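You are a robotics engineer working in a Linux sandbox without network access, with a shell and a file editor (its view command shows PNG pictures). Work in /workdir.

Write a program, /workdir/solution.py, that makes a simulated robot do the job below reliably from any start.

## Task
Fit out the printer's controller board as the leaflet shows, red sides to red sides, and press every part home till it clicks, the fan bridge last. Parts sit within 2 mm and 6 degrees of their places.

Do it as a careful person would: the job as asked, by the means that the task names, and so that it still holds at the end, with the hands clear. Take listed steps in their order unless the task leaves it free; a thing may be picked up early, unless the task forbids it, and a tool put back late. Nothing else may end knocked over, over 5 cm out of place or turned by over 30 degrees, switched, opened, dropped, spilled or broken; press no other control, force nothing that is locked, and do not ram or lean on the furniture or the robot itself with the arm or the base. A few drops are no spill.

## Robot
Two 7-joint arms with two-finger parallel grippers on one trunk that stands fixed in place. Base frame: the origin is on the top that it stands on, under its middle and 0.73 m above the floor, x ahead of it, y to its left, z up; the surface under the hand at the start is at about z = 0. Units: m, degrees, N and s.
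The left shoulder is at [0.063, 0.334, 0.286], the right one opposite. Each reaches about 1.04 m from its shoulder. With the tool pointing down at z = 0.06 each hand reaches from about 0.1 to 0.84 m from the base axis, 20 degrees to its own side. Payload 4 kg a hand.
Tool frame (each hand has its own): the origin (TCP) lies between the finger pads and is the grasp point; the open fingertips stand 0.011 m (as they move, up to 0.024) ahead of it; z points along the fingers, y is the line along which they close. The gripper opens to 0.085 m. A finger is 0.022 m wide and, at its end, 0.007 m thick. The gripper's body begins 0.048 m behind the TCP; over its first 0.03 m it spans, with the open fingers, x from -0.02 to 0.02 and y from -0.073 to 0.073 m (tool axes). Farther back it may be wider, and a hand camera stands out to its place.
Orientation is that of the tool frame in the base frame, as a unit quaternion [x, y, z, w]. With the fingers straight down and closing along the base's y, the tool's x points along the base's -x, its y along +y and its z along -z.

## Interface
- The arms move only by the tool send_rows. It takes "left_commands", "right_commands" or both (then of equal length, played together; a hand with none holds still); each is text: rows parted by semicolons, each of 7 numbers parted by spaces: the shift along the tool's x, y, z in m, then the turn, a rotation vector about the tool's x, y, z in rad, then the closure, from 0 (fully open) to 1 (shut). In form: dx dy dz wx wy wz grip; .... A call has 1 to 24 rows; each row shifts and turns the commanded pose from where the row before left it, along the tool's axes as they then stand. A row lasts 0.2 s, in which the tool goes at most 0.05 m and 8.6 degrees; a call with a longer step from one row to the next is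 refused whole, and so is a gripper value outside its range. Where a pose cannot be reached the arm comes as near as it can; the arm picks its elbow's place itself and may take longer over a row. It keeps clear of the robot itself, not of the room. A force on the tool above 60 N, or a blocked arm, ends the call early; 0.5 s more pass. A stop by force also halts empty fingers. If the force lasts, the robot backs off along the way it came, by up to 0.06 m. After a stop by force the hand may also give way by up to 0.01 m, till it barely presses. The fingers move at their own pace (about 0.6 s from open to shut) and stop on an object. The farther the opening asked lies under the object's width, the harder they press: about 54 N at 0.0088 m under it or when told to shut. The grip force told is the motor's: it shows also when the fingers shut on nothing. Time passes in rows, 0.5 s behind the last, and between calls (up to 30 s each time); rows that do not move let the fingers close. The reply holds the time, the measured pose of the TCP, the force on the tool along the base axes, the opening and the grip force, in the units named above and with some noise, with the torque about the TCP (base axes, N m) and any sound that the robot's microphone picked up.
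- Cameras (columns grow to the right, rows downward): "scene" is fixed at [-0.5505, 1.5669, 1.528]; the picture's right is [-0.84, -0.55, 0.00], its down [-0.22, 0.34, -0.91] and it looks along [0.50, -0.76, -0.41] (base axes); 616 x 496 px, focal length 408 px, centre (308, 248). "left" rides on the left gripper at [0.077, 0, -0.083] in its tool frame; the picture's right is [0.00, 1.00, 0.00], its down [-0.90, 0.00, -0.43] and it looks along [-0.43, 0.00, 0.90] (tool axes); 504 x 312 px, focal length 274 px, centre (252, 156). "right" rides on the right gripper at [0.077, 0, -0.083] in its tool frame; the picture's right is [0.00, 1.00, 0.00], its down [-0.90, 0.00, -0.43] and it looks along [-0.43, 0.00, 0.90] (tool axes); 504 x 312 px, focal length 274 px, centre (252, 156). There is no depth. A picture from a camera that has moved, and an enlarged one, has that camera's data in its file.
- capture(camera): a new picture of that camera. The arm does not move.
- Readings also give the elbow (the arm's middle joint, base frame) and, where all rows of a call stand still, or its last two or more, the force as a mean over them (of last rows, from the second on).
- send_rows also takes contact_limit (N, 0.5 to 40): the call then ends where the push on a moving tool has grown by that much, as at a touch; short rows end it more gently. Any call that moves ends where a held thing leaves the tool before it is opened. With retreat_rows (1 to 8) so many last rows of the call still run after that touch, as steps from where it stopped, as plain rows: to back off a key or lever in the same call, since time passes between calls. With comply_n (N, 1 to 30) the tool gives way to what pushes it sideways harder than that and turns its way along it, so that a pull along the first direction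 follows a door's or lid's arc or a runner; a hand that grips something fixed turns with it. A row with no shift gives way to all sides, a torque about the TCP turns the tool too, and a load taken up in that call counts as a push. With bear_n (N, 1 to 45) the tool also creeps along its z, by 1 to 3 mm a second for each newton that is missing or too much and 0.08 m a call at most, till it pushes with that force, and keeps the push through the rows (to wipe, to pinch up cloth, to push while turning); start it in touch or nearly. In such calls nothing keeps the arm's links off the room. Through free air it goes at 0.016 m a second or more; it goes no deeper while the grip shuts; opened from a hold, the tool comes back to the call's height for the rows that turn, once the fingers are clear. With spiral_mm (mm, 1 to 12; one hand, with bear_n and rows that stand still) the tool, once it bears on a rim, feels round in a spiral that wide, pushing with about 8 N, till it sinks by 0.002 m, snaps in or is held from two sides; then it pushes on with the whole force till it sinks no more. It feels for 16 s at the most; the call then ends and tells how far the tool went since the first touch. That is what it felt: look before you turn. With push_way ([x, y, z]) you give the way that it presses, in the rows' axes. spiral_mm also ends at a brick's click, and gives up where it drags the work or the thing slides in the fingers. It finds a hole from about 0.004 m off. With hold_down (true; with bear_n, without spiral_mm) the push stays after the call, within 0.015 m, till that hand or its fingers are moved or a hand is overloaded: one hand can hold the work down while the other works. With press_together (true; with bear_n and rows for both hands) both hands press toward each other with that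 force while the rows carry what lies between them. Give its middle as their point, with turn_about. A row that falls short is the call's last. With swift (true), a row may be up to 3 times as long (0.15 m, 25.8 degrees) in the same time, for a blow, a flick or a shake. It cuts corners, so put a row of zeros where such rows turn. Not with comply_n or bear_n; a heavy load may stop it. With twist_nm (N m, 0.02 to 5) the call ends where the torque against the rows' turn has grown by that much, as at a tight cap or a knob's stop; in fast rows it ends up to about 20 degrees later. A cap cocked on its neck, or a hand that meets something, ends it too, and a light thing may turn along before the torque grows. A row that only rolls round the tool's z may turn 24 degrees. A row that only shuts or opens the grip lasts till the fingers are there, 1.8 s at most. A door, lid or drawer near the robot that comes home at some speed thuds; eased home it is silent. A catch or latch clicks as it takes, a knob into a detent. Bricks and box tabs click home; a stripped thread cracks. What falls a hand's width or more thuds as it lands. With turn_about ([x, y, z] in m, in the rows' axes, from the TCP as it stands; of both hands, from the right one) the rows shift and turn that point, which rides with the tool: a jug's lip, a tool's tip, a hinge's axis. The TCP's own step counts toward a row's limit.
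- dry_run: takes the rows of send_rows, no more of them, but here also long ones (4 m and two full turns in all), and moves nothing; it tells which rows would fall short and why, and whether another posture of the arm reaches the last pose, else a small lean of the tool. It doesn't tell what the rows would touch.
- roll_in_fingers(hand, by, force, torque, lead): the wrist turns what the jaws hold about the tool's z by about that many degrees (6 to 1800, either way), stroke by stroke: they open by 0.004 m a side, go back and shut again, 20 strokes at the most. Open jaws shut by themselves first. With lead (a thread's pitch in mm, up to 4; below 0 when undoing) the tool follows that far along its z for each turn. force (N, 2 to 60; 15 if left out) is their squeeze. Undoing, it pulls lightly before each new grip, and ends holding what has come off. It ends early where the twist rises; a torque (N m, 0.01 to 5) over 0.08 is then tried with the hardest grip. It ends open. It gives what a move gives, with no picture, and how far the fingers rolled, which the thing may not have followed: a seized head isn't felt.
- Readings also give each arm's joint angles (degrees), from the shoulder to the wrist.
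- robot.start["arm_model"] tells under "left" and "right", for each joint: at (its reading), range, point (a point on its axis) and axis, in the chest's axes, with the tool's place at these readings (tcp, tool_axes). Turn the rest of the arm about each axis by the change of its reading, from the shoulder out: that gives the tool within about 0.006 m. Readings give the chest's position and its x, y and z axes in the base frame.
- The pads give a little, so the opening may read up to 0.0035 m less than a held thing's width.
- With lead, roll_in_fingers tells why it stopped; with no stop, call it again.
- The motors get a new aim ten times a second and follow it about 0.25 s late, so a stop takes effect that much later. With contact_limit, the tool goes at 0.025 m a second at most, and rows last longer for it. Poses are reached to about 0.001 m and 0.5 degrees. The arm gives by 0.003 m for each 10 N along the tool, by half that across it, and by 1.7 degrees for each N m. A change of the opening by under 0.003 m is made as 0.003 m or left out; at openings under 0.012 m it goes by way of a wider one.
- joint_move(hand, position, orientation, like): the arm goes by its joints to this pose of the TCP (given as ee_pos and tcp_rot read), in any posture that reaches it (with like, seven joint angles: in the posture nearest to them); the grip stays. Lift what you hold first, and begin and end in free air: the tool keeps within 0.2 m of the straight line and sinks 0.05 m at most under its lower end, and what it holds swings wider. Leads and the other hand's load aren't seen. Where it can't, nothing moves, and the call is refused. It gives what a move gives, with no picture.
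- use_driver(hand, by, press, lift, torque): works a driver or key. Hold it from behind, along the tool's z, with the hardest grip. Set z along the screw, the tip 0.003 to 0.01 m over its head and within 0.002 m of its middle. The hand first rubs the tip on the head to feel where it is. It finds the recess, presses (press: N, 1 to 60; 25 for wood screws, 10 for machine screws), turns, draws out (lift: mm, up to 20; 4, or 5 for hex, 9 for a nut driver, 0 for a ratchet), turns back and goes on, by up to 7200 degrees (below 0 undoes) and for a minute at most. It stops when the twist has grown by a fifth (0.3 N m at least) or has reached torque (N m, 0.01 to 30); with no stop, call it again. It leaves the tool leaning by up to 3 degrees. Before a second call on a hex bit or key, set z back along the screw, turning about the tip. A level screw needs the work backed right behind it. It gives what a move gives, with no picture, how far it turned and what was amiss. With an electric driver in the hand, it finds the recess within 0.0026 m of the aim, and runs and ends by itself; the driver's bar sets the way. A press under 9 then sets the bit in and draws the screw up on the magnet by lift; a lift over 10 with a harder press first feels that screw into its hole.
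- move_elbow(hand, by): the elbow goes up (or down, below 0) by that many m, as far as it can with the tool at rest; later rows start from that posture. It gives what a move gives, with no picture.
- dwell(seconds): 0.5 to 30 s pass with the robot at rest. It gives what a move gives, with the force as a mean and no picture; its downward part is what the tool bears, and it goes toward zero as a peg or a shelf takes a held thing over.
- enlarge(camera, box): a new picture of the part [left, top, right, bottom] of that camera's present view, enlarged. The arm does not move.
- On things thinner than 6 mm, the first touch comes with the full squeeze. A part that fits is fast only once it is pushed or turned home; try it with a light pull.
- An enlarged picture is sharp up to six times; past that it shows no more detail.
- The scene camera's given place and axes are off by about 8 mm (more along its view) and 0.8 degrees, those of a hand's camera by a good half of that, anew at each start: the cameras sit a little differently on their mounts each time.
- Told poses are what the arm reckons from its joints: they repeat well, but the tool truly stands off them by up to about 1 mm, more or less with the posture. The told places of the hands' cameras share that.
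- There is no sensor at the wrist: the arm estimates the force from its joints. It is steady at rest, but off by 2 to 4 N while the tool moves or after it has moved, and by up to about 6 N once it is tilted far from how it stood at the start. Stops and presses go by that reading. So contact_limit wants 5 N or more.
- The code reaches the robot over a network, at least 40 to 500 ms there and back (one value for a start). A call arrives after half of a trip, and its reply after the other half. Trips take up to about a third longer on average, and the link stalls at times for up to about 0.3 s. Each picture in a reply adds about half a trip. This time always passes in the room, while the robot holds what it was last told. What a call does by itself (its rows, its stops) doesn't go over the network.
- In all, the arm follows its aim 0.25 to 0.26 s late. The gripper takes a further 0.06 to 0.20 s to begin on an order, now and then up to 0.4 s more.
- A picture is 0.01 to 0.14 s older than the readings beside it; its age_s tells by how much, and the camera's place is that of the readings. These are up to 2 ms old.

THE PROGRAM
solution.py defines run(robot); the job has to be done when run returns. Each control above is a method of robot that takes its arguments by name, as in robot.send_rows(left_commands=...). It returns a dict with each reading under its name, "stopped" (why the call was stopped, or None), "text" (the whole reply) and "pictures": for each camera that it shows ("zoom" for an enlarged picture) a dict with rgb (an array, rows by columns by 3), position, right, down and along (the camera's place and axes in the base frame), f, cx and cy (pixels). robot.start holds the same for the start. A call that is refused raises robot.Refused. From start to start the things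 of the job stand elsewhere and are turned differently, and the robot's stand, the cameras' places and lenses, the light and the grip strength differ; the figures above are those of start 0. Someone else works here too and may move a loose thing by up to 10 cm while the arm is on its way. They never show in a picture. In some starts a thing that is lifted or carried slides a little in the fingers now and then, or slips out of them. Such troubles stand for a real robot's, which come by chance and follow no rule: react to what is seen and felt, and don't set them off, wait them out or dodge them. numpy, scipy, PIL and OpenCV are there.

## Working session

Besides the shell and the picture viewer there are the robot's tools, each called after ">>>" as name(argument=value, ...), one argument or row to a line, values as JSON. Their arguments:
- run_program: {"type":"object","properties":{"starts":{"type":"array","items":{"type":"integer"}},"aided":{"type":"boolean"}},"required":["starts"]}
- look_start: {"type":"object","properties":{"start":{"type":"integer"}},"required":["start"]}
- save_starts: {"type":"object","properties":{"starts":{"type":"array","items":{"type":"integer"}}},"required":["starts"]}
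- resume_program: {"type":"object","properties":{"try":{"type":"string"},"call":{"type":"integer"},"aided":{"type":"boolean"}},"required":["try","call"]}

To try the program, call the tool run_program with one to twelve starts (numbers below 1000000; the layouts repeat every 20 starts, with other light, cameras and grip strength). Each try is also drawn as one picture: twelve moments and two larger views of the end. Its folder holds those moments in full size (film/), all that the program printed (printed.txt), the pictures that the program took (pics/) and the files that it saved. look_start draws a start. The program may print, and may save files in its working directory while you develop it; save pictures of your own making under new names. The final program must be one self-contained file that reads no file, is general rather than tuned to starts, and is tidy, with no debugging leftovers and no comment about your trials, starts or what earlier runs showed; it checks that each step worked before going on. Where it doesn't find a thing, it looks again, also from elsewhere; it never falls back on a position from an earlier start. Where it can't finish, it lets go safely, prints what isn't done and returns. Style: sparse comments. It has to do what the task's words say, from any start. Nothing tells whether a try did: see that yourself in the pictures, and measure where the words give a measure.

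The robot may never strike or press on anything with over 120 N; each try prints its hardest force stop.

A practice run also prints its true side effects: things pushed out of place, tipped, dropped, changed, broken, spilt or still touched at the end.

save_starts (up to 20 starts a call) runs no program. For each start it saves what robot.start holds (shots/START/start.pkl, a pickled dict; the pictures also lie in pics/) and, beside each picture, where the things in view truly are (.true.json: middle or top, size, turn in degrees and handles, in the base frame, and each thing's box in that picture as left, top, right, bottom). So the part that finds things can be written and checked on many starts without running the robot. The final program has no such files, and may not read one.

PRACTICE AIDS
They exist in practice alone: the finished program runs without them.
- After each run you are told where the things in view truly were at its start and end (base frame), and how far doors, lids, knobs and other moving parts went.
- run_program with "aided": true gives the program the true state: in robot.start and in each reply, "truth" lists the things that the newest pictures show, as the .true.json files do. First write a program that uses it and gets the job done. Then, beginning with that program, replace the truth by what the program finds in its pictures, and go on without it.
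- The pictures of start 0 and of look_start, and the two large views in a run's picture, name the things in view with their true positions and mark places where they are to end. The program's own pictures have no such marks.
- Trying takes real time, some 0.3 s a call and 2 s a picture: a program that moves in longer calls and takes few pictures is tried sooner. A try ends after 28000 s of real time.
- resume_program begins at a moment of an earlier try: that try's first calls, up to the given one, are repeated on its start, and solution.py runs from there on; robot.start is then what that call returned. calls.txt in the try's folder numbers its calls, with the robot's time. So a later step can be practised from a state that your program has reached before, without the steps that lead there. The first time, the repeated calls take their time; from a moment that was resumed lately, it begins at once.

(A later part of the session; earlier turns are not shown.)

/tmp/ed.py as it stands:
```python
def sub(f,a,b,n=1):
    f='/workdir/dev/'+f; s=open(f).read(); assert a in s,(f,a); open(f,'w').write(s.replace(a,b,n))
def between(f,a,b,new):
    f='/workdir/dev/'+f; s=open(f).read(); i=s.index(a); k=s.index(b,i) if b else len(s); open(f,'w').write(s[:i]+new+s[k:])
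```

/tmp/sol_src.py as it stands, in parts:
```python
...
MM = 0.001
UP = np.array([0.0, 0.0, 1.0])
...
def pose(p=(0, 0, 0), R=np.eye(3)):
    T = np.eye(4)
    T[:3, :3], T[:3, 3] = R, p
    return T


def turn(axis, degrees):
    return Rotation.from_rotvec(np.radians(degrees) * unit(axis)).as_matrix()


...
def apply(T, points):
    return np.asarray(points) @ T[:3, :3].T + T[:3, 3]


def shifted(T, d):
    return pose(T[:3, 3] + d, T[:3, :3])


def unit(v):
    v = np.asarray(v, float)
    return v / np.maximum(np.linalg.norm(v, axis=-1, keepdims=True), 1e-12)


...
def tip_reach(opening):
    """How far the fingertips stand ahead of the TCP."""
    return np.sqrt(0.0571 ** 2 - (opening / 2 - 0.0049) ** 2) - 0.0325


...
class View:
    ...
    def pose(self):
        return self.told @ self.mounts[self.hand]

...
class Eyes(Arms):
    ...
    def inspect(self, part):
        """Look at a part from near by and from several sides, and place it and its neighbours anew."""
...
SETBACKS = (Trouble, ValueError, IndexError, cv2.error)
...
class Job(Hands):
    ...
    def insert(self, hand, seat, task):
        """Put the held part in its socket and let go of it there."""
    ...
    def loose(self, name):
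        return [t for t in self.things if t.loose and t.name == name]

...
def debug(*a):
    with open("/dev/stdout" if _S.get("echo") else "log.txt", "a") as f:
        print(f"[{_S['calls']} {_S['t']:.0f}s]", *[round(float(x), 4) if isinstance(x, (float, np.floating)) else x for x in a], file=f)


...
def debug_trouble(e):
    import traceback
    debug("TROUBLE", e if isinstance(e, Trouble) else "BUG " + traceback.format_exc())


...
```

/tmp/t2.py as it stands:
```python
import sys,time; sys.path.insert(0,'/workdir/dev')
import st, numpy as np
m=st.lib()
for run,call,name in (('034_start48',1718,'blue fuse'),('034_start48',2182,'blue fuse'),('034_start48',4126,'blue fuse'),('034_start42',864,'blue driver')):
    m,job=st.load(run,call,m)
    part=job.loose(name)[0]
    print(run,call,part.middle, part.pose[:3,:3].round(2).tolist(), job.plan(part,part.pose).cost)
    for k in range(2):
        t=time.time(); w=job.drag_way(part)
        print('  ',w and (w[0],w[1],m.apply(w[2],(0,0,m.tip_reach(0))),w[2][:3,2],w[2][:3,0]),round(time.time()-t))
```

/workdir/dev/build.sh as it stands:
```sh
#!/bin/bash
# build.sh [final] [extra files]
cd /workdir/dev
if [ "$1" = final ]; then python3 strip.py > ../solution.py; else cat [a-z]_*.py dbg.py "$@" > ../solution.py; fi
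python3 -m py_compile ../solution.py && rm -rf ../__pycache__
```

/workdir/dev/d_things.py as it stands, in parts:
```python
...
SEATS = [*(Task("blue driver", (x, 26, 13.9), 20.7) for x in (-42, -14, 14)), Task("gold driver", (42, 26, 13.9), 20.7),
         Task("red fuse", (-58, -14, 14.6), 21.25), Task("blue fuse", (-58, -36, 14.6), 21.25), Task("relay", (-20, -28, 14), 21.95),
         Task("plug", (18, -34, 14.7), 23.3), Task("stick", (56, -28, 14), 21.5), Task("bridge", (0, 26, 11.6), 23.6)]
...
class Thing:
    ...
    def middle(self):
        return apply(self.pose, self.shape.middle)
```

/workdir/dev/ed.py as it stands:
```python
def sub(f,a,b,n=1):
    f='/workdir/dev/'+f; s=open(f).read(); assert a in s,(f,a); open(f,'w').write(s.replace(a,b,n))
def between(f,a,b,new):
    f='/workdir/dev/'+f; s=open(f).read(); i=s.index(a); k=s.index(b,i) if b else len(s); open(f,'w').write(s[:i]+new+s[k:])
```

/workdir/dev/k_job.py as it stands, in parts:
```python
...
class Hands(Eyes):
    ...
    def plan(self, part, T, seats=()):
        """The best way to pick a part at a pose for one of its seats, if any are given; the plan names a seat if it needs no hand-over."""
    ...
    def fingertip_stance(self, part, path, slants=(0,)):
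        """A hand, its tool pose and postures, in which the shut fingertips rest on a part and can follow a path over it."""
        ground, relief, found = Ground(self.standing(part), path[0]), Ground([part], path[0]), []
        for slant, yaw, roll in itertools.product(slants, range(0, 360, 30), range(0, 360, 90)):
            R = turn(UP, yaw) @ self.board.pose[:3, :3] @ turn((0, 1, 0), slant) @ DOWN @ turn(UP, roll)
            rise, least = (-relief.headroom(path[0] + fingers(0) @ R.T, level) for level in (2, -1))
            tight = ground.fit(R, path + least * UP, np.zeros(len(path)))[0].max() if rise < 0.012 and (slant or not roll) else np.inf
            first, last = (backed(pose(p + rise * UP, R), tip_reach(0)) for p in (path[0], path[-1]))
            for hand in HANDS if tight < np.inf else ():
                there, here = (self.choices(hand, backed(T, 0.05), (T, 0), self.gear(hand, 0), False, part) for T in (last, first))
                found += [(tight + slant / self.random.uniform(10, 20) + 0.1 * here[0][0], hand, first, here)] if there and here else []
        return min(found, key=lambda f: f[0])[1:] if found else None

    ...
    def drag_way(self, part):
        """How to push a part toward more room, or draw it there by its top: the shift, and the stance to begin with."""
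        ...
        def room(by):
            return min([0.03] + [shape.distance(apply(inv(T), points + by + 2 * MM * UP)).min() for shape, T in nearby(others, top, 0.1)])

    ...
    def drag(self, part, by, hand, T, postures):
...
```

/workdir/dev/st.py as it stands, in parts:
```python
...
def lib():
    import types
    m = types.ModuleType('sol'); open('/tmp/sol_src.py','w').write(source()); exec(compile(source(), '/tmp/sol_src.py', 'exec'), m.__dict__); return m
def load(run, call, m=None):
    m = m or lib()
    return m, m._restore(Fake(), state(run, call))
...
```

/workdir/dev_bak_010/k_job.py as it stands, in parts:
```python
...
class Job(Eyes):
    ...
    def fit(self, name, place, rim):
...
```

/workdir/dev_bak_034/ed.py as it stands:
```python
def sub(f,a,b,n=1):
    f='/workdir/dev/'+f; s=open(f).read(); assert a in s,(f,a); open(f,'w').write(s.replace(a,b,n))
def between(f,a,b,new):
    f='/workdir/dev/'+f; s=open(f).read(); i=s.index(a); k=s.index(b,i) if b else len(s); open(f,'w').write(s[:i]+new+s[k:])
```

View /workdir/pics/v.png

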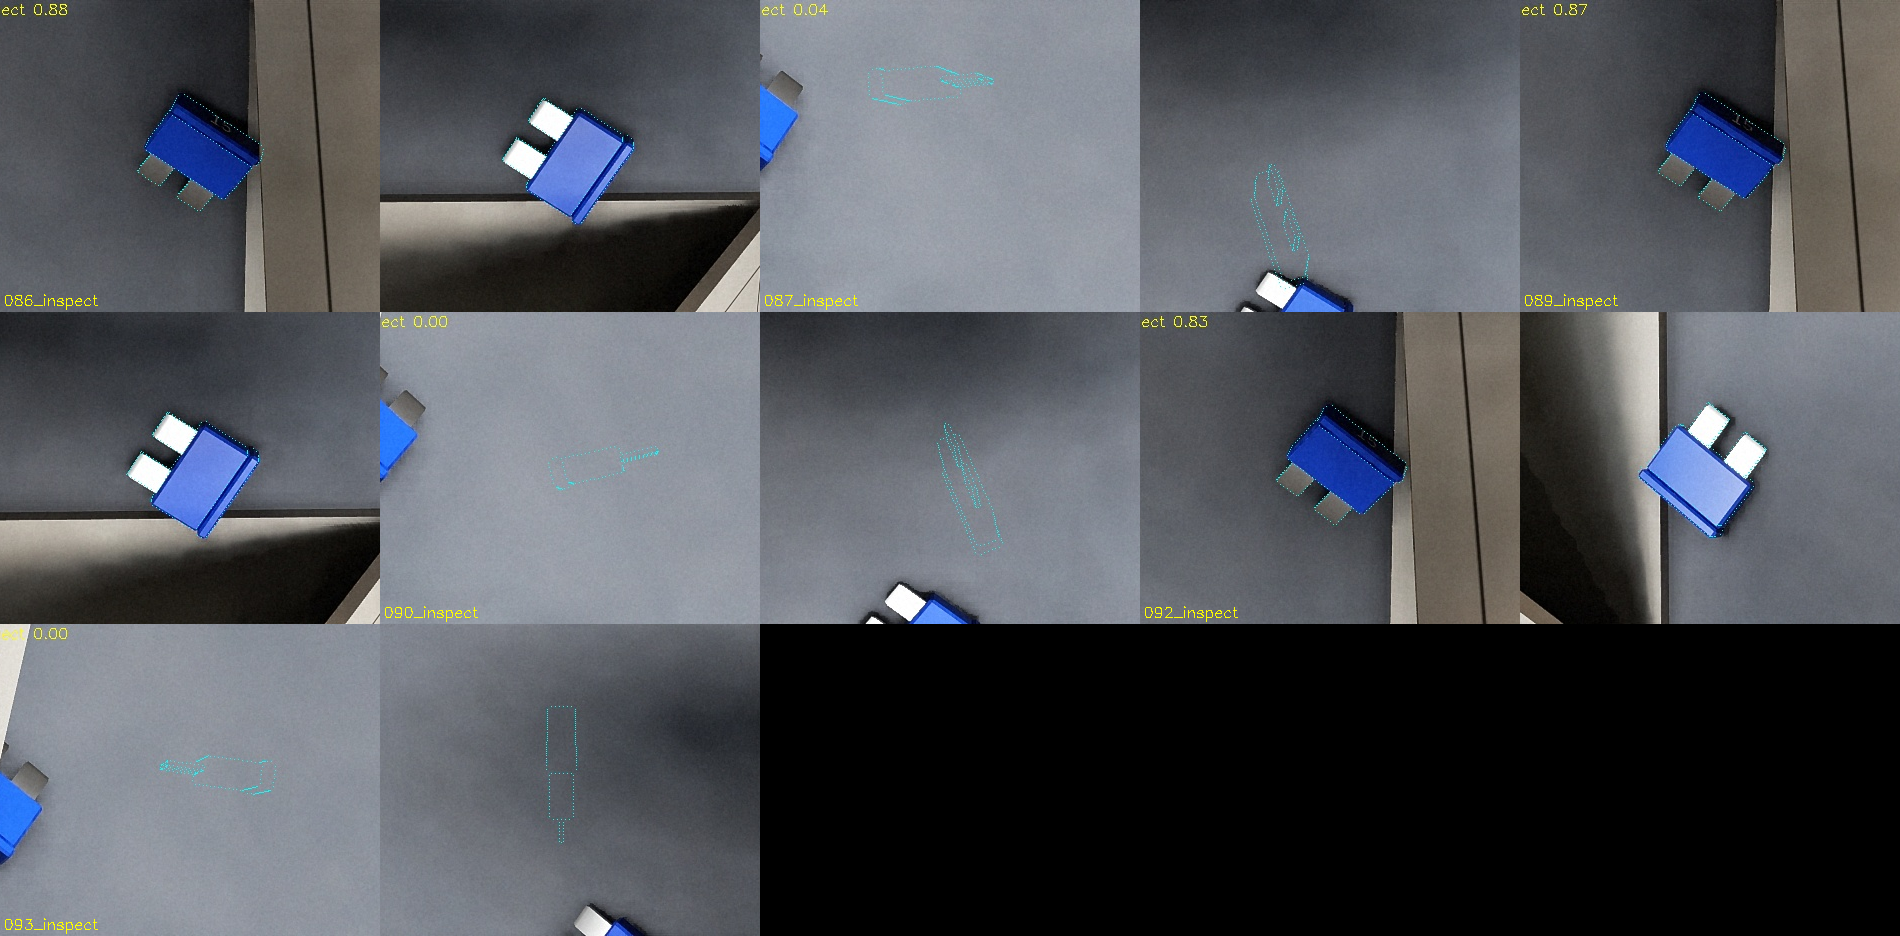

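```bash
cd /workdir; for r in runs/*/; do [ -f $r/log.txt ] && grep -E -A6 '\] drag ' $r/log.txt | grep -E 'drag|inspect' | sed "s|^|$(basename $r) |" | cut -c1-150; done | grep -v 034_start48
```

```text
021_start3 [1449 3084s] drag relay right [0.021 0.068 0.017] [0.001 0.102 0.017]
021_start3 [1466 3144s] #102 inspect relay 0.04 change [  -8.637   -1.374    6.228   28.695   56.949 -117.267]
021_start3 [1557 3372s] drag relay right [0.021 0.067 0.016] [0.028 0.106 0.016]
021_start3 [1761 3677s] drag relay right [0.021 0.068 0.017] [-0.009  0.093  0.017]
021_start3 [1778 3737s] #110 inspect relay 0.07 change [  -8.118    3.221   11.807   23.404   47.843 -108.993]
023_start19 [359 746s] drag red fuse right [ 0.268 -0.093  0.017] [ 0.253 -0.087  0.017]
023_start19 [375 785s] #2 inspect red fuse 0.88 change [ -3.076  -0.012   1.695   0.902   0.72  179.748]
023_start19 [381 798s] #3 inspect blue fuse 0.86 change [ -0.244   1.692  -0.353   0.051  -0.751 179.431]
023_start19 [381 798s] drag blue fuse right [ 0.399 -0.101  0.005] [ 0.359 -0.101  0.005]
023_start19 [397 848s] #4 inspect blue fuse 0.87 change [-1.107  1.072 -6.71  -0.053  0.605  0.151]
023_start19 [403 867s] drag relay right [ 0.33  -0.304  0.015] [ 0.35  -0.269  0.015]
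023_start19 [419 921s] #6 inspect relay 0.82 change [ 0.089  0.076 -0.379  0.807 -0.236 -0.415]
023_start19 [425 936s] drag gold driver right [0.148 0.121 0.016] [0.11  0.107 0.016]
023_start19 [441 985s] #8 inspect gold driver 0.06 change [ -9.023   1.439   4.686 -60.977 -98.7   -92.764]
025_start3 [1442 2837s] drag blue fuse right [0.264 0.025 0.022] [0.267 0.041 0.022]
025_start3 [1458 2876s] #77 inspect blue fuse 0.82 change [ -0.458  -8.815   2.163  18.044  39.987 172.248]
025_start3 [1458 2876s] drag blue fuse right [0.267 0.041 0.016] [0.264 0.036 0.016]
025_start3 [1475 2913s] #78 inspect blue fuse 0.82 change [  1.457  -1.09   -3.737  -1.627 -12.539   1.191]
025_start3 [1475 2913s] drag blue fuse right [0.268 0.035 0.017] [0.272 0.037 0.017]
025_start3 [1492 2953s] #79 inspect blue fuse 0.85 change [-0.203 -0.154 -6.304  0.198  5.23  -0.108]
025_start3 [1498 2972s] #80 inspect blue fuse 0.84 change [ 0.296  0.018  0.239  0.53  -0.359 -0.274]
026_start17 [130 225s] drag red fuse right [ 0.389 -0.178  0.026] 54.927 [-0.016  0.     0.   ]
026_start17 [151 292s] #2 inspect red fuse 0.82 change [ 0.609 -0.731 -1.028  0.888  0.183  0.662]
026_start17 [157 303s] #3 inspect blue fuse 0.85 change [   0.638    2.419   -0.418    0.64     2.118 -179.872]
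026_start17 [157 303s] drag blue fuse right [ 0.161 -0.073  0.031] 29.9271 [-0.038 -0.014  0.   ]
026_start17 [174 354s] #4 inspect blue fuse 0.87 change [ -0.217   1.101   0.716   0.21   -0.465 179.512]
026_start17 [184 372s] #5 inspect blue driver 0.82 change [-2.44  -0.286  0.011 -1.048  0.373 -4.513]
026_start17 [184 372s] drag blue driver left [0.291 0.289 0.036] 54.927 [-0.007 -0.039  0.   ]
026_start17 [201 420s] #6 inspect blue driver 0.0 change [ -7.675   3.843  20.171 -98.575 136.319 -42.478]
026_start17 [211 440s] drag gold driver right [0.157 0.109 0.04 ] 29.9271 [0.038 0.014 0.   ]
026_start17 [228 494s] #8 inspect gold driver 0.76 change [ 0.283 -0.732  0.365  0.263  0.394 -0.196]
026_start17 [234 513s] #9 inspect plug 0.88 change [-1.096 -1.409  0.551  0.235  0.228  0.486]
026_start17 [234 513s] drag plug right [ 0.122 -0.011  0.039] 29.9271 [ 0.031 -0.026  0.   ]
026_start17 [252 585s] #10 inspect plug 0.86 change [ -0.017  -0.369   1.34    0.203  -0.077 179.908]
026_start17 [258 603s] #11 inspect red fuse 0.88 change [ 0.249  0.552  0.478  0.052  0.173 -1.012]
026_start17 [258 603s] drag red fuse right [ 0.385 -0.155  0.03 ] 29.9271 [-0.007  0.039  0.   ]
026_start17 [278 659s] #12 inspect red fuse 0.02 change [  12.748   25.789   17.025 -110.079 -120.331   74.299]
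026_start17 [287 689s] NEAR drag red fuse 10 2 54.927 [ 0.137 -0.34   0.027]
028_start24 [302 583s] drag blue driver left [0.082 0.242 0.039] 54.9497 [ 0.02  -0.035  0.   ]
028_start24 [321 643s] #19 inspect blue driver 0.03 change [ -6.847   3.184   6.909  42.868  24.984 -51.461]
028_start24 [420 820s] drag blue driver right [0.065 0.248 0.038] 29.9497 [ 0.007 -0.039  0.   ]
028_start24 [445 901s] #22 inspect blue driver 0.0 change [-12.068   9.782  26.373 -85.585 135.702 -30.629]
028_start24 [542 1068s] drag blue driver right [0.064 0.247 0.045] 29.9497 [ 0.031 -0.026  0.   ]
028_start24 [565 1151s] #25 inspect blue driver 0.33 change [ 18.167  -1.36   22.6    18.495 -59.016 -10.835]
032_start39 [474 950s] drag red fuse right [ 0.268 -0.094  0.043] 0.1619 [-0.015  0.005  0.   ]
032_start39 [491 993s] #30 inspect red fuse 0.88 change [-0.513  0.258  0.112  0.546 -0.641  0.701]
033_start46 [1611 3708s] drag blue fuse left [0.233 0.103 0.041] 54.8991 [-0.04  0.    0.  ]
033_start46 [1646 3827s] #95 inspect blue fuse 0.48 change [-2.051  1.827 -3.257 -0.581 -5.031  3.526]
034_start42 [864 1543s] drag blue driver left [ 0.217 -0.311  0.036] 54.8637 [-0.007  0.039  0.   ]
034_start42 [893 1636s] #33 inspect blue driver 0.01 change [ 16.737   5.801   8.267 -33.771 -70.055  37.016]
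034_start42 [5808 10427s] drag blue driver right [ 0.221 -0.311  0.035] 54.8637 [0.007 0.039 0.   ]
```

```bash
cd /workdir/dev; cat > /tmp/e2.py <<'E'
from ed import *
between('k_job.py','        for azimuth in range(0, 360, 20):','    def drag(','''        for azimuth in range(0, 360, 15):
            steps = np.arange(0, 0.081, 0.002)[:, None] * turn(UP, azimuth)[:, 0]
            count = np.argmin([room(by) > min(room(0), MM) - 0.3 * MM for by in steps] + [False])
            for k in {min(count, most) for most in (11, 21, 41)} - {0, 1, 2}:
                cost = min(self.plan(part, shifted(part.pose, steps[k - 1])).cost, 30)
                ways.append((cost + self.random.uniform(0, 2) + 0.1 * abs(k - 21), steps[:k]))
        ways = [steps for _, steps in sorted(ways, key=lambda w: w[0])]
        pushes = [(steps, ((points - top) @ unit(steps[-1])).min() - d) for steps in ways for d in (0.011, 0.016)]
        draws = list(itertools.product(ways[:12], (0, 0.005, 0.01, 0.015)))
        for steps, ahead in pushes + draws if self.random.random() < 0.6 else draws + pushes:
            stance = self.fingertip_stance(part, top + steps + ahead * unit(steps[-1]), (0, 30, 55))
            if stance:
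                return steps[-1], *stance
        return None

''')
E
PYTHONPATH=. python3 /tmp/e2.py; sed -i 's/range(2)/range(3)/' /tmp/t2.py; python3 /tmp/t2.py
```

```text
034_start48 1718 [0.473 0.004 0.003] [[-0.55, 0.07, -0.83], [-0.83, -0.21, 0.52], [-0.14, 0.97, 0.18]] inf
   (array([-0.  , -0.08,  0.  ]), 'left', array([ 0.473, -0.001,  0.013]), array([ 0.708,  0.41 , -0.575]), array([ 0.5  , -0.866, -0.001])) 47
   (array([-0.077, -0.021,  0.   ]), 'left', array([0.468, 0.003, 0.012]), array([ 0.409,  0.709, -0.575]), array([-0.866,  0.5  ,  0.001])) 32
   (array([ 0.04 , -0.069,  0.   ]), 'left', array([ 0.478, -0.004,  0.012]), array([ 0.818,  0.001, -0.575]), array([0.   , 1.   , 0.001])) 36
034_start48 2182 [0.485 0.003 0.003] [[-0.53, 0.02, -0.85], [-0.83, -0.19, 0.52], [-0.15, 0.98, 0.12]] inf
   (array([-0.08,  0.  ,  0.  ]), 'left', array([0.485, 0.003, 0.012]), array([ 0.409,  0.709, -0.575]), array([-0.866,  0.5  ,  0.001])) 31
   (array([-0.057, -0.057,  0.   ]), 'left', array([0.485, 0.003, 0.012]), array([ 0.409,  0.709, -0.575]), array([-0.866,  0.5  ,  0.001])) 19
   (array([-0.077, -0.021,  0.   ]), 'left', array([0.485, 0.003, 0.012]), array([ 0.409,  0.709, -0.575]), array([-0.866,  0.5  ,  0.001])) 31
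034_start48 4126 [0.497 0.001 0.002] [[-0.74, 0.03, -0.67], [-0.67, -0.03, 0.74], [0.0, 1.0, 0.05]] inf
   (array([-0.02 , -0.035,  0.   ]), 'left', array([0.497, 0.001, 0.01 ]), array([ 0.249,  0.432, -0.867]), array([-0.434, -0.75 , -0.499])) 34
   (array([-0.02 , -0.035,  0.   ]), 'left', array([0.497, 0.001, 0.01 ]), array([ 0.249,  0.432, -0.867]), array([-0.434, -0.75 , -0.499])) 32
   (array([-0.028, -0.028,  0.   ]), 'left', array([0.497, 0.001, 0.01 ]), array([ 0.249,  0.432, -0.867]), array([-0.434, -0.75 , -0.499])) 35
034_start42 864 [ 0.229 -0.338  0.01 ] [[0.8, -0.22, -0.56], [-0.6, -0.24, -0.76], [0.03, 0.95, -0.32]] inf
   (array([0.  , 0.04, 0.  ]), 'left', array([ 0.229, -0.328,  0.022]), array([ 0.407, -0.709, -0.576]), array([ 0.867,  0.499, -0.003])) 32
   (array([0.  , 0.04, 0.  ]), 'left', array([ 0.229, -0.328,  0.022]), array([ 0.407, -0.709, -0.576]), array([ 0.867,  0.499, -0.003])) 19
   (array([-0.028,  0.028,  0.   ]), 'left', array([ 0.218, -0.328,  0.017]), array([-0.003, -0.498, -0.867]), array([-0.   ,  0.867, -0.498])) 35
```

```bash
cd /workdir/dev; cat > /tmp/t3.py <<'E'
import sys,time; sys.path.insert(0,'/workdir/dev')
import st, numpy as np
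m=st.lib()
for run,call,name in (('034_start48',1718,'blue fuse'),('034_start48',2182,'blue fuse')):
    m,job=st.load(run,call,m)
    part=job.loose(name)[0]
    print([t.pose[:3,3] for t in job.things if t.name=='leaflet'])
    pts=m.apply(part.pose,part.shape.points[::5]); top=np.r_[part.middle[:2],pts[:,2].max()]
    for az in (180,195):
      way=m.turn(m.UP,az)[:,0]; steps=np.arange(0,0.081,0.002)[:,None]*way
      for d in (0.008,0.011,0.016):
        for side in (0,0.004,0.008,0.012):
            s=job.fingertip_stance(part,top+steps+(((pts-top)@way).min()-d)*way+side*np.cross(m.UP,way),(0,30,55))
            print(az,d,side,s and (s[0],m.apply(s[1],(0,0,m.tip_reach(0))),s[1][:3,2],s[1][:3,0]))
E
python3 /tmp/t3.py
```

```text
[array([ 0.433,  0.225, -0.   ]), array([ 0.429, -0.354,  0.   ])]
180 0.008 0 None
180 0.008 0.004 None
180 0.008 0.008 None
180 0.008 0.012 None
180 0.011 0 None
180 0.011 0.004 None
180 0.011 0.008 None
180 0.011 0.012 None
180 0.016 0 None
180 0.016 0.004 None
180 0.016 0.008 None
180 0.016 0.012 None
195 0.008 0 None
195 0.008 0.004 None
195 0.008 0.008 None
195 0.008 0.012 None
195 0.011 0 None
195 0.011 0.004 None
195 0.011 0.008 None
195 0.011 0.012 None
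195 0.016 0 None
195 0.016 0.004 None
195 0.016 0.008 None
195 0.016 0.012 None
[array([ 0.433,  0.225, -0.   ]), array([ 0.429, -0.354,  0.   ])]
180 0.008 0 None
180 0.008 0.004 None
180 0.008 0.008 None
180 0.008 0.012 None
180 0.011 0 None
180 0.011 0.004 None
180 0.011 0.008 None
180 0.011 0.012 None
180 0.016 0 None
180 0.016 0.004 None
180 0.016 0.008 None
180 0.016 0.012 None
195 0.008 0 None
195 0.008 0.004 None
195 0.008 0.008 None
195 0.008 0.012 None
195 0.011 0 None
195 0.011 0.004 None
195 0.011 0.008 None
195 0.011 0.012 None
195 0.016 0 None
195 0.016 0.004 None
195 0.016 0.008 None
195 0.016 0.012 None
```

```bash
cd /workdir/dev; cat > /tmp/e3.py <<'E'
from ed import *
sub('k_job.py','''            tight = ground.fit(R, path + least * UP, np.zeros(len(path)))[0].max() if rise < 0.012 and (slant or not roll) else np.inf''',
'''            tight = ground.fit(R, path + (least + 0.4 * MM) * UP, 0 * path[:, 0])[0].max() if rise < 0.012 and (slant or not roll) else np.inf''')
E
PYTHONPATH=. python3 /tmp/e3.py; python3 /tmp/t3.py; python3 /tmp/t2.py
```

```text
[array([ 0.433,  0.225, -0.   ]), array([ 0.429, -0.354,  0.   ])]
180 0.008 0 None
180 0.008 0.004 ('left', array([0.493, 0.   , 0.005]), array([ 0.249,  0.432, -0.867]), array([-0.434, -0.75 , -0.499]))
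180 0.008 0.008 ('right', array([ 0.493, -0.004,  0.005]), array([ 0.249,  0.432, -0.867]), array([-0.434, -0.75 , -0.499]))
180 0.008 0.012 ('left', array([ 0.493, -0.008,  0.005]), array([ 0.249,  0.432, -0.867]), array([-0.434, -0.75 , -0.499]))
180 0.011 0 None
180 0.011 0.004 ('right', array([0.496, 0.   , 0.005]), array([ 0.249,  0.432, -0.867]), array([-0.434, -0.75 , -0.499]))
180 0.011 0.008 ('left', array([ 0.496, -0.004,  0.005]), array([ 0.249,  0.432, -0.867]), array([-0.434, -0.75 , -0.499]))
180 0.011 0.012 ('right', array([ 0.496, -0.008,  0.005]), array([ 0.249,  0.432, -0.867]), array([-0.434, -0.75 , -0.499]))
180 0.016 0 None
180 0.016 0.004 ('left', array([0.501, 0.   , 0.005]), array([ 0.249,  0.432, -0.867]), array([-0.434, -0.75 , -0.499]))
180 0.016 0.008 ('right', array([ 0.501, -0.004,  0.005]), array([ 0.249,  0.432, -0.867]), array([-0.434, -0.75 , -0.499]))
180 0.016 0.012 ('right', array([ 0.501, -0.008,  0.005]), array([ 0.249,  0.432, -0.867]), array([-0.434, -0.75 , -0.499]))
195 0.008 0 None
195 0.008 0.004 None
195 0.008 0.008 None
195 0.008 0.012 ('left', array([ 0.495, -0.002,  0.005]), array([ 0.249,  0.432, -0.867]), array([-0.434, -0.75 , -0.499]))
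195 0.011 0 None
195 0.011 0.004 None
195 0.011 0.008 None
195 0.011 0.012 ('left', array([ 0.498, -0.001,  0.005]), array([ 0.249,  0.432, -0.867]), array([-0.434, -0.75 , -0.499]))
195 0.016 0 None
195 0.016 0.004 None
195 0.016 0.008 None
195 0.016 0.012 ('left', array([ 0.503, -0.   ,  0.005]), array([ 0.249,  0.432, -0.867]), array([-0.434, -0.75 , -0.499]))
[array([ 0.433,  0.225, -0.   ]), array([ 0.429, -0.354,  0.   ])]
180 0.008 0 None
180 0.008 0.004 None
180 0.008 0.008 ('left', array([ 0.505, -0.005,  0.009]), array([ 0.708,  0.41 , -0.575]), array([0.498, 0.287, 0.818]))
180 0.008 0.012 ('left', array([ 0.505, -0.009,  0.009]), array([ 0.708,  0.41 , -0.575]), array([0.498, 0.287, 0.818]))
180 0.011 0 None
180 0.011 0.004 None
180 0.011 0.008 None
180 0.011 0.012 ('left', array([ 0.508, -0.009,  0.009]), array([ 0.708,  0.41 , -0.575]), array([0.498, 0.287, 0.818]))
180 0.016 0 None
180 0.016 0.004 None
180 0.016 0.008 None
180 0.016 0.012 ('left', array([ 0.513, -0.009,  0.009]), array([ 0.708,  0.41 , -0.575]), array([0.498, 0.287, 0.818]))
195 0.008 0 None
195 0.008 0.004 None
195 0.008 0.008 None
195 0.008 0.012 None
195 0.011 0 None
195 0.011 0.004 None
195 0.011 0.008 None
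195 0.011 0.012 None
195 0.016 0 None
195 0.016 0.004 None
195 0.016 0.008 None
195 0.016 0.012 None
034_start48 1718 [0.473 0.004 0.003] [[-0.55, 0.07, -0.83], [-0.83, -0.21, 0.52], [-0.14, 0.97, 0.18]] inf
   (array([-0.  , -0.08,  0.  ]), 'left', array([ 0.473, -0.001,  0.013]), array([ 0.708,  0.41 , -0.575]), array([ 0.5  , -0.866, -0.001])) 41
   (array([-0.077, -0.021,  0.   ]), 'left', array([0.468, 0.003, 0.012]), array([ 0.409,  0.709, -0.575]), array([-0.866,  0.5  ,  0.001])) 32
   (array([ 0.04 , -0.069,  0.   ]), 'left', array([ 0.478, -0.004,  0.012]), array([ 0.818,  0.001, -0.575]), array([0.   , 1.   , 0.001])) 42
034_start48 2182 [0.485 0.003 0.003] [[-0.53, 0.02, -0.85], [-0.83, -0.19, 0.52], [-0.15, 0.98, 0.12]] inf
   (array([-0.08,  0.  ,  0.  ]), 'left', array([0.485, 0.003, 0.012]), array([ 0.409,  0.709, -0.575]), array([-0.866,  0.5  ,  0.001])) 42
   (array([-0.057, -0.057,  0.   ]), 'left', array([0.485, 0.003, 0.012]), array([ 0.409,  0.709, -0.575]), array([-0.866,  0.5  ,  0.001])) 23
   (array([-0.077, -0.021,  0.   ]), 'left', array([0.485, 0.003, 0.012]), array([ 0.409,  0.709, -0.575]), array([-0.866,  0.5  ,  0.001])) 34
034_start48 4126 [0.497 0.001 0.002] [[-0.74, 0.03, -0.67], [-0.67, -0.03, 0.74], [0.0, 1.0, 0.05]] inf
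   (array([0.02, 0.  , 0.  ]), 'left', array([0.473, 0.001, 0.005]), array([ 0.249,  0.432, -0.867]), array([-0.434, -0.75 , -0.499])) 37
   (array([0.02, 0.  , 0.  ]), 'right', array([0.473, 0.001, 0.005]), array([ 0.249,  0.432, -0.867]), array([-0.434, -0.75 , -0.499])) 41
   (array([0.02, 0.  , 0.  ]), 'left', array([0.473, 0.001, 0.005]), array([ 0.249,  0.432, -0.867]), array([-0.434, -0.75 , -0.499])) 43
034_start42 864 [ 0.229 -0.338  0.01 ] [[0.8, -0.22, -0.56], [-0.6, -0.24, -0.76], [0.03, 0.95, -0.32]] inf
   (array([0.  , 0.04, 0.  ]), 'left', array([ 0.229, -0.328,  0.022]), array([ 0.407, -0.709, -0.576]), array([ 0.867,  0.499, -0.003])) 38
   (array([0.  , 0.04, 0.  ]), 'left', array([ 0.229, -0.328,  0.022]), array([ 0.407, -0.709, -0.576]), array([ 0.867,  0.499, -0.003])) 20
   (array([-0.028,  0.028,  0.   ]), 'left', array([ 0.218, -0.328,  0.016]), array([ 0.247, -0.433, -0.867]), array([-0.434,  0.751, -0.498])) 39
```

```bash
cd /workdir/dev; cat > /tmp/e4.py <<'E'
from ed import *
between('k_job.py','''            tight = ground.fit(R, path''','            first, last = (backed','''            if rise > 0.012 or (roll and not slant):
                continue
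            tight = ground.fit(R, path + (least + 0.4 * MM) * UP, np.zeros(len(path)))[0].max()
''')
between('k_job.py','        ways = [steps for _, steps in sorted(','    def drag(','''        ways.sort(key=lambda w: w[0])
        pushes = [(steps, ((points - top) @ unit(steps[-1])).min() - 0.012, aside) for cost, steps in ways if cost < 25
                  for aside in (0, -0.007, 0.007)]
        draws = [(steps, ahead, 0) for _, steps in ways[:12] for ahead in (0, 0.005, 0.01, 0.015)]
        for steps, ahead, aside in pushes + draws if self.random.random() < 0.7 else draws + pushes:
            way = unit(steps[-1])
            stance = self.fingertip_stance(part, top + steps + ahead * way + aside * np.cross(UP, way), (0, 30, 55))
            if stance:
                return steps[-1], *stance
        return None

''')
E
PYTHONPATH=. python3 /tmp/e4.py; python3 /tmp/t2.py; sed -n '/def fingertip_stance/,$p' k_job.py
```

```text
034_start48 1718 [0.473 0.004 0.003] [[-0.55, 0.07, -0.83], [-0.83, -0.21, 0.52], [-0.14, 0.97, 0.18]] inf
   (array([-0.08,  0.  ,  0.  ]), 'left', array([ 0.497, -0.003,  0.005]), array([ 0.249,  0.432, -0.867]), array([-0.434, -0.75 , -0.499])) 20
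   (array([-0.08,  0.  ,  0.  ]), 'left', array([ 0.497, -0.003,  0.005]), array([ 0.249,  0.432, -0.867]), array([-0.434, -0.75 , -0.499])) 23
   (array([-0.08,  0.  ,  0.  ]), 'left', array([ 0.497, -0.003,  0.005]), array([ 0.249,  0.432, -0.867]), array([-0.434, -0.75 , -0.499])) 25
034_start48 2182 [0.485 0.003 0.003] [[-0.53, 0.02, -0.85], [-0.83, -0.19, 0.52], [-0.15, 0.98, 0.12]] inf
   (array([-0.08,  0.  ,  0.  ]), 'left', array([0.485, 0.003, 0.012]), array([ 0.409,  0.709, -0.575]), array([-0.866,  0.5  ,  0.001])) 32
   (array([-0.057, -0.057,  0.   ]), 'left', array([0.485, 0.003, 0.012]), array([ 0.409,  0.709, -0.575]), array([-0.866,  0.5  ,  0.001])) 17
   (array([-0.077, -0.021,  0.   ]), 'left', array([0.485, 0.003, 0.012]), array([ 0.409,  0.709, -0.575]), array([-0.866,  0.5  ,  0.001])) 31
034_start48 4126 [0.497 0.001 0.002] [[-0.74, 0.03, -0.67], [-0.67, -0.03, 0.74], [0.0, 1.0, 0.05]] inf
   (array([-0.02 , -0.035,  0.   ]), 'left', array([0.497, 0.001, 0.01 ]), array([ 0.249,  0.432, -0.867]), array([-0.434, -0.75 , -0.499])) 37
   (array([-0.02 , -0.035,  0.   ]), 'left', array([0.497, 0.001, 0.01 ]), array([ 0.249,  0.432, -0.867]), array([-0.434, -0.75 , -0.499])) 35
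   (array([-0.028, -0.028,  0.   ]), 'left', array([0.497, 0.001, 0.01 ]), array([ 0.249,  0.432, -0.867]), array([-0.434, -0.75 , -0.499])) 40
034_start42 864 [ 0.229 -0.338  0.01 ] [[0.8, -0.22, -0.56], [-0.6, -0.24, -0.76], [0.03, 0.95, -0.32]] inf
   (array([0.  , 0.04, 0.  ]), 'left', array([ 0.229, -0.328,  0.022]), array([ 0.407, -0.709, -0.576]), array([ 0.867,  0.499, -0.003])) 33
   (array([0.  , 0.04, 0.  ]), 'left', array([ 0.229, -0.328,  0.022]), array([ 0.407, -0.709, -0.576]), array([ 0.867,  0.499, -0.003])) 19
   (array([-0.028,  0.028,  0.   ]), 'left', array([ 0.218, -0.328,  0.016]), array([ 0.247, -0.433, -0.867]), array([-0.434,  0.751, -0.498])) 32
    def fingertip_stance(self, part, path, slants=(0,)):
        """A hand, its tool pose and postures, in which the shut fingertips rest on a part and can follow a path over it."""
        ground, relief, found = Ground(self.standing(part), path[0]), Ground([part], path[0]), []
        for slant, yaw, roll in itertools.product(slants, range(0, 360, 30), range(0, 360, 90)):
            R = turn(UP, yaw) @ self.board.pose[:3, :3] @ turn((0, 1, 0), slant) @ DOWN @ turn(UP, roll)
            rise, least = (-relief.headroom(path[0] + fingers(0) @ R.T, level) for level in (2, -1))
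            if rise > 0.012 or (roll and not slant):
                continue
            tight = ground.fit(R, path + (least + 0.4 * MM) * UP, np.zeros(len(path)))[0].max()
            first, last = (backed(pose(p + rise * UP, R), tip_reach(0)) for p in (path[0], path[-1]))
            for hand in HANDS if tight < np.inf else ():
                there, here = (self.choices(hand, backed(T, 0.05), (T, 0), self.gear(hand, 0), False, part) for T in (last, first))
                found += [(tight + slant / self.random.uniform(10, 20) + 0.1 * here[0][0], hand, first, here)] if there and here else []
        return min(found, key=lambda f: f[0])[1:] if found else None

    def fingertips_over(self, hand, T, postures):
        self.set_opening(hand, 0)
        self.travel(hand, backed(T, 0.05), postures)
        self.move(hand, shifted(T, 0.004 * UP), 0.008, exact=True, contact_limit=8)

    def drag_way(self, part):
        """How to push a part toward more room, or draw it there by its top: the shift, and the stance to begin with."""
        points, others = apply(part.pose, part.shape.points[::5]), self.standing(part)
        top, ways = np.r_[part.middle[:2], points[:, 2].max()], []

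        def room(by):
            return min([0.03] + [shape.distance(apply(inv(T), points + by + 2 * MM * UP)).min() for shape, T in nearby(others, top, 0.1)])

        for azimuth in range(0, 360, 15):
            steps = np.arange(0, 0.081, 0.002)[:, None] * turn(UP, azimuth)[:, 0]
            count = np.argmin([room(by) > min(room(0), MM) - 0.3 * MM for by in steps] + [False])
            for k in {min(count, most) for most in (11, 21, 41)} - {0, 1, 2}:
                cost = min(self.plan(part, shifted(part.pose, steps[k - 1])).cost, 30)
                ways.append((cost + self.random.uniform(0, 2) + 0.1 * abs(k - 21), steps[:k]))
        ways.sort(key=lambda w: w[0])
        pushes = [(steps, ((points - top) @ unit(steps[-1])).min() - 0.012, aside) for cost, steps in ways if cost < 25
                  for aside in (0, -0.007, 0.007)]
        draws = [(steps, ahead, 0) for _, steps in ways[:12] for ahead in (0, 0.005, 0.01, 0.015)]
        for steps, ahead, aside in pushes + draws if self.random.random() < 0.7 else draws + pushes:
            way = unit(steps[-1])
            stance = self.fingertip_stance(part, top + steps + ahead * way + aside * np.cross(UP, way), (0, 30, 55))
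            if stance:
                return steps[-1], *stance
        return None

    def drag(self, part, by, hand, T, postures):
        debug("drag", part.name, hand, T[:3, 3], lean(T), by)
        self.fingertips_over(hand, T, postures)
        self.line(hand, shifted(T, -0.005 * UP), 0.002, contact_limit=7)
        self.line(hand, shifted(self.tool(hand), by), 0.002, bear_n=6, push_way=(-T[2, :3]).tolist(), contact_limit=15)
        part.pose, part.views = shifted(part.pose, (self.tool(hand) - T)[:3, 3] * [1, 1, 0]), []
        self.move(hand, shifted(self.tool(hand), 0.008 * UP))
        self.move(hand, backed(self.tool(hand), 0.06))
```

```bash
cd /workdir/dev; cat > /tmp/probe.py <<'E'

def probe(job):
    debug("PROBE", job.fit(SEATS[5]))
    for name in ("relay", "plug", "stick"):
        try:
            part = job.loose(name)[0]
            job.inspect(part)
            way = job.drag_way(part)
            debug("PROBE", name, part.middle, way and way[0])
            if way:
                job.drag(part, *way)
                job.inspect(part)
        except SETBACKS as e:
            debug_trouble(e)
E
python3 st.py 034_start48 1718 /tmp/probe.py; sed -n 1716,1721p ../runs/034_start48/calls.txt | cut -c1-120
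```

```text
1716 3305.1 s joint_move
1717 3306.4 s dwell
1718 3306.6 s enlarge
1719 3322.6 s send_rows
1720 3325.3 s joint_move
1721 3329.4 s joint_move
```

>>> resume_program(
  try="034_start48",
  call=1718,
)

```text
start 48: the program ran to its end; ended at 4165 s after 407 calls; force stops 0; side effects: ctl fuse0 on the floor; picture: runs/035_start48/film.png
truly, at the start (base frame, m): blue motor driver middle [0.236, 0.494, 0.011], turned 47.0 degrees; blue motor driver middle [0.086, 0.197, 0.007], turned -109.0 degrees; blue motor driver middle [0.236, 0.356, 0.011], turned -130.0 degrees; gold motor driver middle [0.306, 0.538, 0.007], turned 3.0 degrees; blue fuse middle [0.184, -0.072, 0.002], turned -152.0 degrees; grey relay middle [0.102, 0.112, 0.008], turned 9.0 degrees; green terminal plug middle [0.288, 0.08, 0.012], turned 171.0 degrees; fan bridge middle [0.377, 0.213, 0.022], turned 103.0 degrees; fuse holder middle [0.283, 0.05, 0.008], turned -93.0 degrees; controller leaflet middle [0.529, 0.225, 0.133], turned -90.0 degrees; driver holder middle [0.202, 0.434, 0.008], turned -119.0 degrees; black thumb nut middle [0.28, -0.316, 0.083], turned -90.0 degrees
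truly, at the end (base frame, m): blue motor driver middle [0.329, -0.03, 0.007], turned 85.0 degrees; blue motor driver middle [0.286, 0.239, 0.025], turned -90.0 degrees; blue motor driver middle [0.286, 0.267, 0.025], turned -90.0 degrees; gold motor driver middle [0.334, 0.283, 0.011], turned -98.0 degrees; grey relay middle [0.105, 0.151, 0.008], turned 1.0 degrees; green terminal plug middle [0.26, 0.101, 0.011], turned 176.0 degrees; memory stick middle [0.211, 0.42, 0.013], turned -107.0 degrees; fan bridge middle [0.377, 0.213, 0.022], turned 103.0 degrees; driver holder middle [0.184, 0.442, 0.008], turned -118.0 degrees; red scrap tray middle [0.3, -0.545, 0.012], turned -90.0 degrees; controller leaflet middle [0.529, 0.225, 0.133], turned -90.0 degrees; feed knob middle [0.28, -0.355, 0.087], turned -90.0 degrees; extruder cover middle [0.28, -0.355, 0.072], turned -90.0 degrees; black thumb nut middle [0.28, -0.316, 0.083], turned -90.0 degrees; extruder leaflet middle [0.529, -0.355, 0.133], turned -90.0 degrees; fuse holder middle [0.283, 0.05, 0.008], turned -93.0 degrees
```

```bash
cd /workdir; ls runs | tail -3; grep -vE 'holder [0-9]|spot|register' runs/035_start48/log.txt | sed 's/head pan, tilt: \[[^]]*\]//' | cut -c1-200
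```

```text
034_start47
034_start48
035_start48
[1719 3304s]   reply joint_move {'hand': 'right'} 
[1726 3322s] #1 inspect blue fuse 0.35 change [ -3.108   4.633  24.571  76.988 -62.731 -64.24 ]
[1726 3322s] TROUBLE the blue fuse is not where it was
[1759 3385s] bridge 0.6867 [0.377 0.213 0.022] 0.6643
[1817 3447s] #2 survey [('leaflet', [552, 225, 107], 20), ('leaflet', [548, -354, 107], 20), ('holder', [282, 50, 8], 0), ('holder', [201, 433, 8], 0), ('bridge', [377, 213, 21], 0), ('relay', [102, 1
[1823 3499s] #3 inspect blue fuse 0.89 change [-0.177  0.699 -0.128  3.655  0.879 -2.231]
[1823 3499s] plan blue fuse [ 0.198 -0.101  0.003] 10.2 left 0.0182 0.0272 3.3595 True
[1834 3525s] #4 pick blue fuse 0.89 change [ 0.007  0.057 -0.053  0.114  0.128 -0.136]
[1839 3534s]   reply send_rows {'contact_limit': 6}  | stopped in row 9 (left hand): the force on the tool changed by as much as was asked; the commanded pose now lies on the row's line, as far along 
[1839 3534s] touched left True 0.005 -1.547
[1840 3535s]   reply send_rows {} 
[1841 3537s] grip left 0.0182 0.0185 20.0 [-0.712  0.08   1.125]
[1844 3540s] #5 held blue fuse 0.86 change [ 0.479 -0.23   0.596 -0.188  0.484  0.082]
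[1844 3540s] meeting 92 24
[1854 3562s] #6 held blue fuse 0.85 change [-0.476 -0.377  0.256 -1.009 -0.251 -0.14 ]
[1859 3571s] touched right False 0.0 -0.0016
[1860 3573s] grip right 0.0051 0.0052 48.9 [ 0.31   0.25  -0.039]
[1865 3578s] #7 held blue fuse 0.83 change [ 0.     0.156 -0.339  0.095  0.176  0.254]
[1870 3590s]   reply joint_move {'hand': 'right'}  | stopped (right hand): the held thing left the tool; the commanded pose is now the measured one
[1870 3590s] TROUBLE the right arm was stopped: stopped (right hand): the held thing left the tool; the commanded pose is now the measured one
[1871 3592s]   reply send_rows {} 
[1903 3660s] bridge 0.6755 [0.377 0.213 0.022] 0.6559
[1956 3721s] #8 survey [('leaflet', [552, 225, 107], 20), ('leaflet', [548, -354, 107], 20), ('holder', [282, 50, 8], 0), ('holder', [201, 433, 8], 0), ('bridge', [377, 213, 21], 0), ('relay', [102, 1
[1962 3770s] #9 inspect blue fuse 0.92 change [ 0.041 -0.136 -0.183 -1.193 -0.391 -0.513]
[1962 3770s] plan blue fuse [ 0.364 -0.129  0.002] 10.5 left 0.0182 0.0272 3.0795 True
[1973 3792s] #10 pick blue fuse 0.9 change [-0.188 -0.518 -0.1   -0.055 -0.019  0.111]
[1978 3800s]   reply send_rows {'contact_limit': 6}  | stopped in row 9 (left hand): the force on the tool changed by as much as was asked; the commanded pose now lies on the row's line, as far along 
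[1978 3800s] touched left True 0.005 -1.3607
[1979 3802s]   reply send_rows {} 
[1980 3804s] grip left 0.0182 0.0185 19.0 [-0.348  0.813  0.859]
[1983 3807s] #11 held blue fuse 0.85 change [-0.302 -0.016  0.121 -0.119 -0.426  0.123]
[1983 3807s] meeting 89 24
[1991 3824s] #12 held blue fuse 0.8 change [0.292 0.554 0.979 0.249 0.105 0.016]
[1996 3833s] touched right False 0.0 0.4551
[1997 3834s] grip right 0.0051 0.0052 49.0 [-0.748  0.008 -0.455]
[2002 3840s] #13 held blue fuse 0.77 change [ 0.385  0.155 -0.837 -0.243 -0.561 -0.12 ]
[2016 3880s] watch 210 60 0.5491
[2019 3881s] #14 held blue fuse 0.83 change [-0.123  0.008  0.325 -0.013  0.326  0.021]
[2025 3888s] #15 held blue fuse 0.77 change [-0.636  0.01  -0.379 -0.094 -0.108 -0.017]
[2029 3894s] aligned blue fuse right half-turned
[2029 3894s]   press [-0.283 -0.102  8.215] [0. 0. 0.] 0
[2030 3896s]   press [-0.283 -0.002  7.115] [0.6 0.3 0.7] 0
[2031 3897s]   press [-0.083  0.098  6.315] [-0.1  0.2  1.7] 0
[2032 3898s]   press [-0.283  0.398  5.415] [-0.3  0.2  3.4] 0
[2033 3900s]   press [-0.283  0.198  5.015] [-0.4  1.6  3.1] 0
[2034 3901s]   press [-0.183  0.398  4.815] [-1.6  0.2  5.2] 0
[2035 3902s]   press [-0.183  0.298  4.615] [-2.  -1.4  8.2] 0
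[2036 3904s]   press [-0.183  0.298  4.415] [-2.2 -2.1  9.8] 0
[2037 3905s]   press [-0.083  0.098  3.115] [-2.1 -3.5 11.7] 0
[2038 3906s]   press [-0.083  0.098  2.815] [-1.8 -4.1 13.2] 0
[2039 3908s]   press [-0.283  0.198  2.315] [-1.3 -4.3 14.9] 0
[2040 3909s]   reply send_rows {}  | heard: snap
[2040 3909s]   press [-0.183 -0.002 -0.085] [-1.  -3.4 13.5] 1
[2041 3910s]   reply send_rows {} 
[2041 3910s]   press [-0.083 -0.002 -0.485] [-1.3 -4.4 15.4] 1
[2042 3911s]   eased [-0.183 -0.002 -0.485] [0.4 0.2 0.9]
[2046 3915s] #16 seated blue fuse 0.83 change [ 0.392  0.002 -0.132  0.341 -0.367  0.547]
[2049 3926s] PROBE True
[2056 3937s] #17 inspect relay 0.87 change [ 0.095 -0.542  0.002 -0.083 -0.171 -0.561]
[2056 3937s] PROBE relay [0.102 0.112 0.008] [0.   0.04 0.  ]
[2056 3937s] drag relay right [0.102 0.084 0.028] 0.112 [0.   0.04 0.  ]
[2074 4000s] #18 inspect relay 0.88 change [ 4.384  0.027  0.048  0.021 -8.265 -0.063]
[2080 4011s] #19 inspect plug 0.87 change [-0.09  -0.467  0.169  0.068  0.041 -0.22 ]
[2080 4011s] PROBE plug [0.288 0.079 0.012] [-0.035  0.02   0.   ]
[2080 4011s] drag plug right [0.288 0.079 0.043] 0.112 [-0.035  0.02   0.   ]
[2087 4054s]   reply send_rows {'contact_limit': 7}  | stopped in row 6 (right hand): the force on the tool changed by as much as was asked; the commanded pose now lies on the row's line, as far along
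[2088 4059s]   reply send_rows {'bear_n': 6, 'contact_limit': 15} 
[2098 4075s] #20 inspect plug 0.86 change [-2.322  2.949  2.257 25.305  1.739 -0.342]
[2108 4095s] #21 inspect stick 0.96 change [ 0.338  0.049 -0.229 -0.1    0.107 -1.296]
[2108 4095s] PROBE stick [0.246 0.412 0.028] [-0.035  0.02   0.   ]
[2108 4095s] drag stick left [0.263 0.414 0.051] 29.9057 [-0.035  0.02   0.   ]
[2125 4165s] #22 inspect stick 0.59 change [  -4.361  -16.63    -2.984   21.482 -115.617 -134.354]
```

```bash
cd /workdir/dev; cat > /tmp/e5.py <<'E'
from ed import *
between('k_job.py','        pushes = [(steps','        draws = [','''        pushes = [(steps, ((points - top) @ unit(steps[-1])).min() - 0.012, aside)
                  for cost, steps in ways for aside in (0, -0.007, 0.007) if cost < 25 and points[:, 2].min() < 3 * MM]
''')
E
PYTHONPATH=. python3 /tmp/e5.py; ./build.sh final; python3 /tmp/unused.py; ./build.sh; cd ..; rm -rf dev_bak_036; mkdir dev_bak_036; cp dev/*.py dev_bak_036/; grep -c _clumsy solution.py
```

```text
def run
Counter({120: 58, 130: 50, 140: 1}) False
0
```

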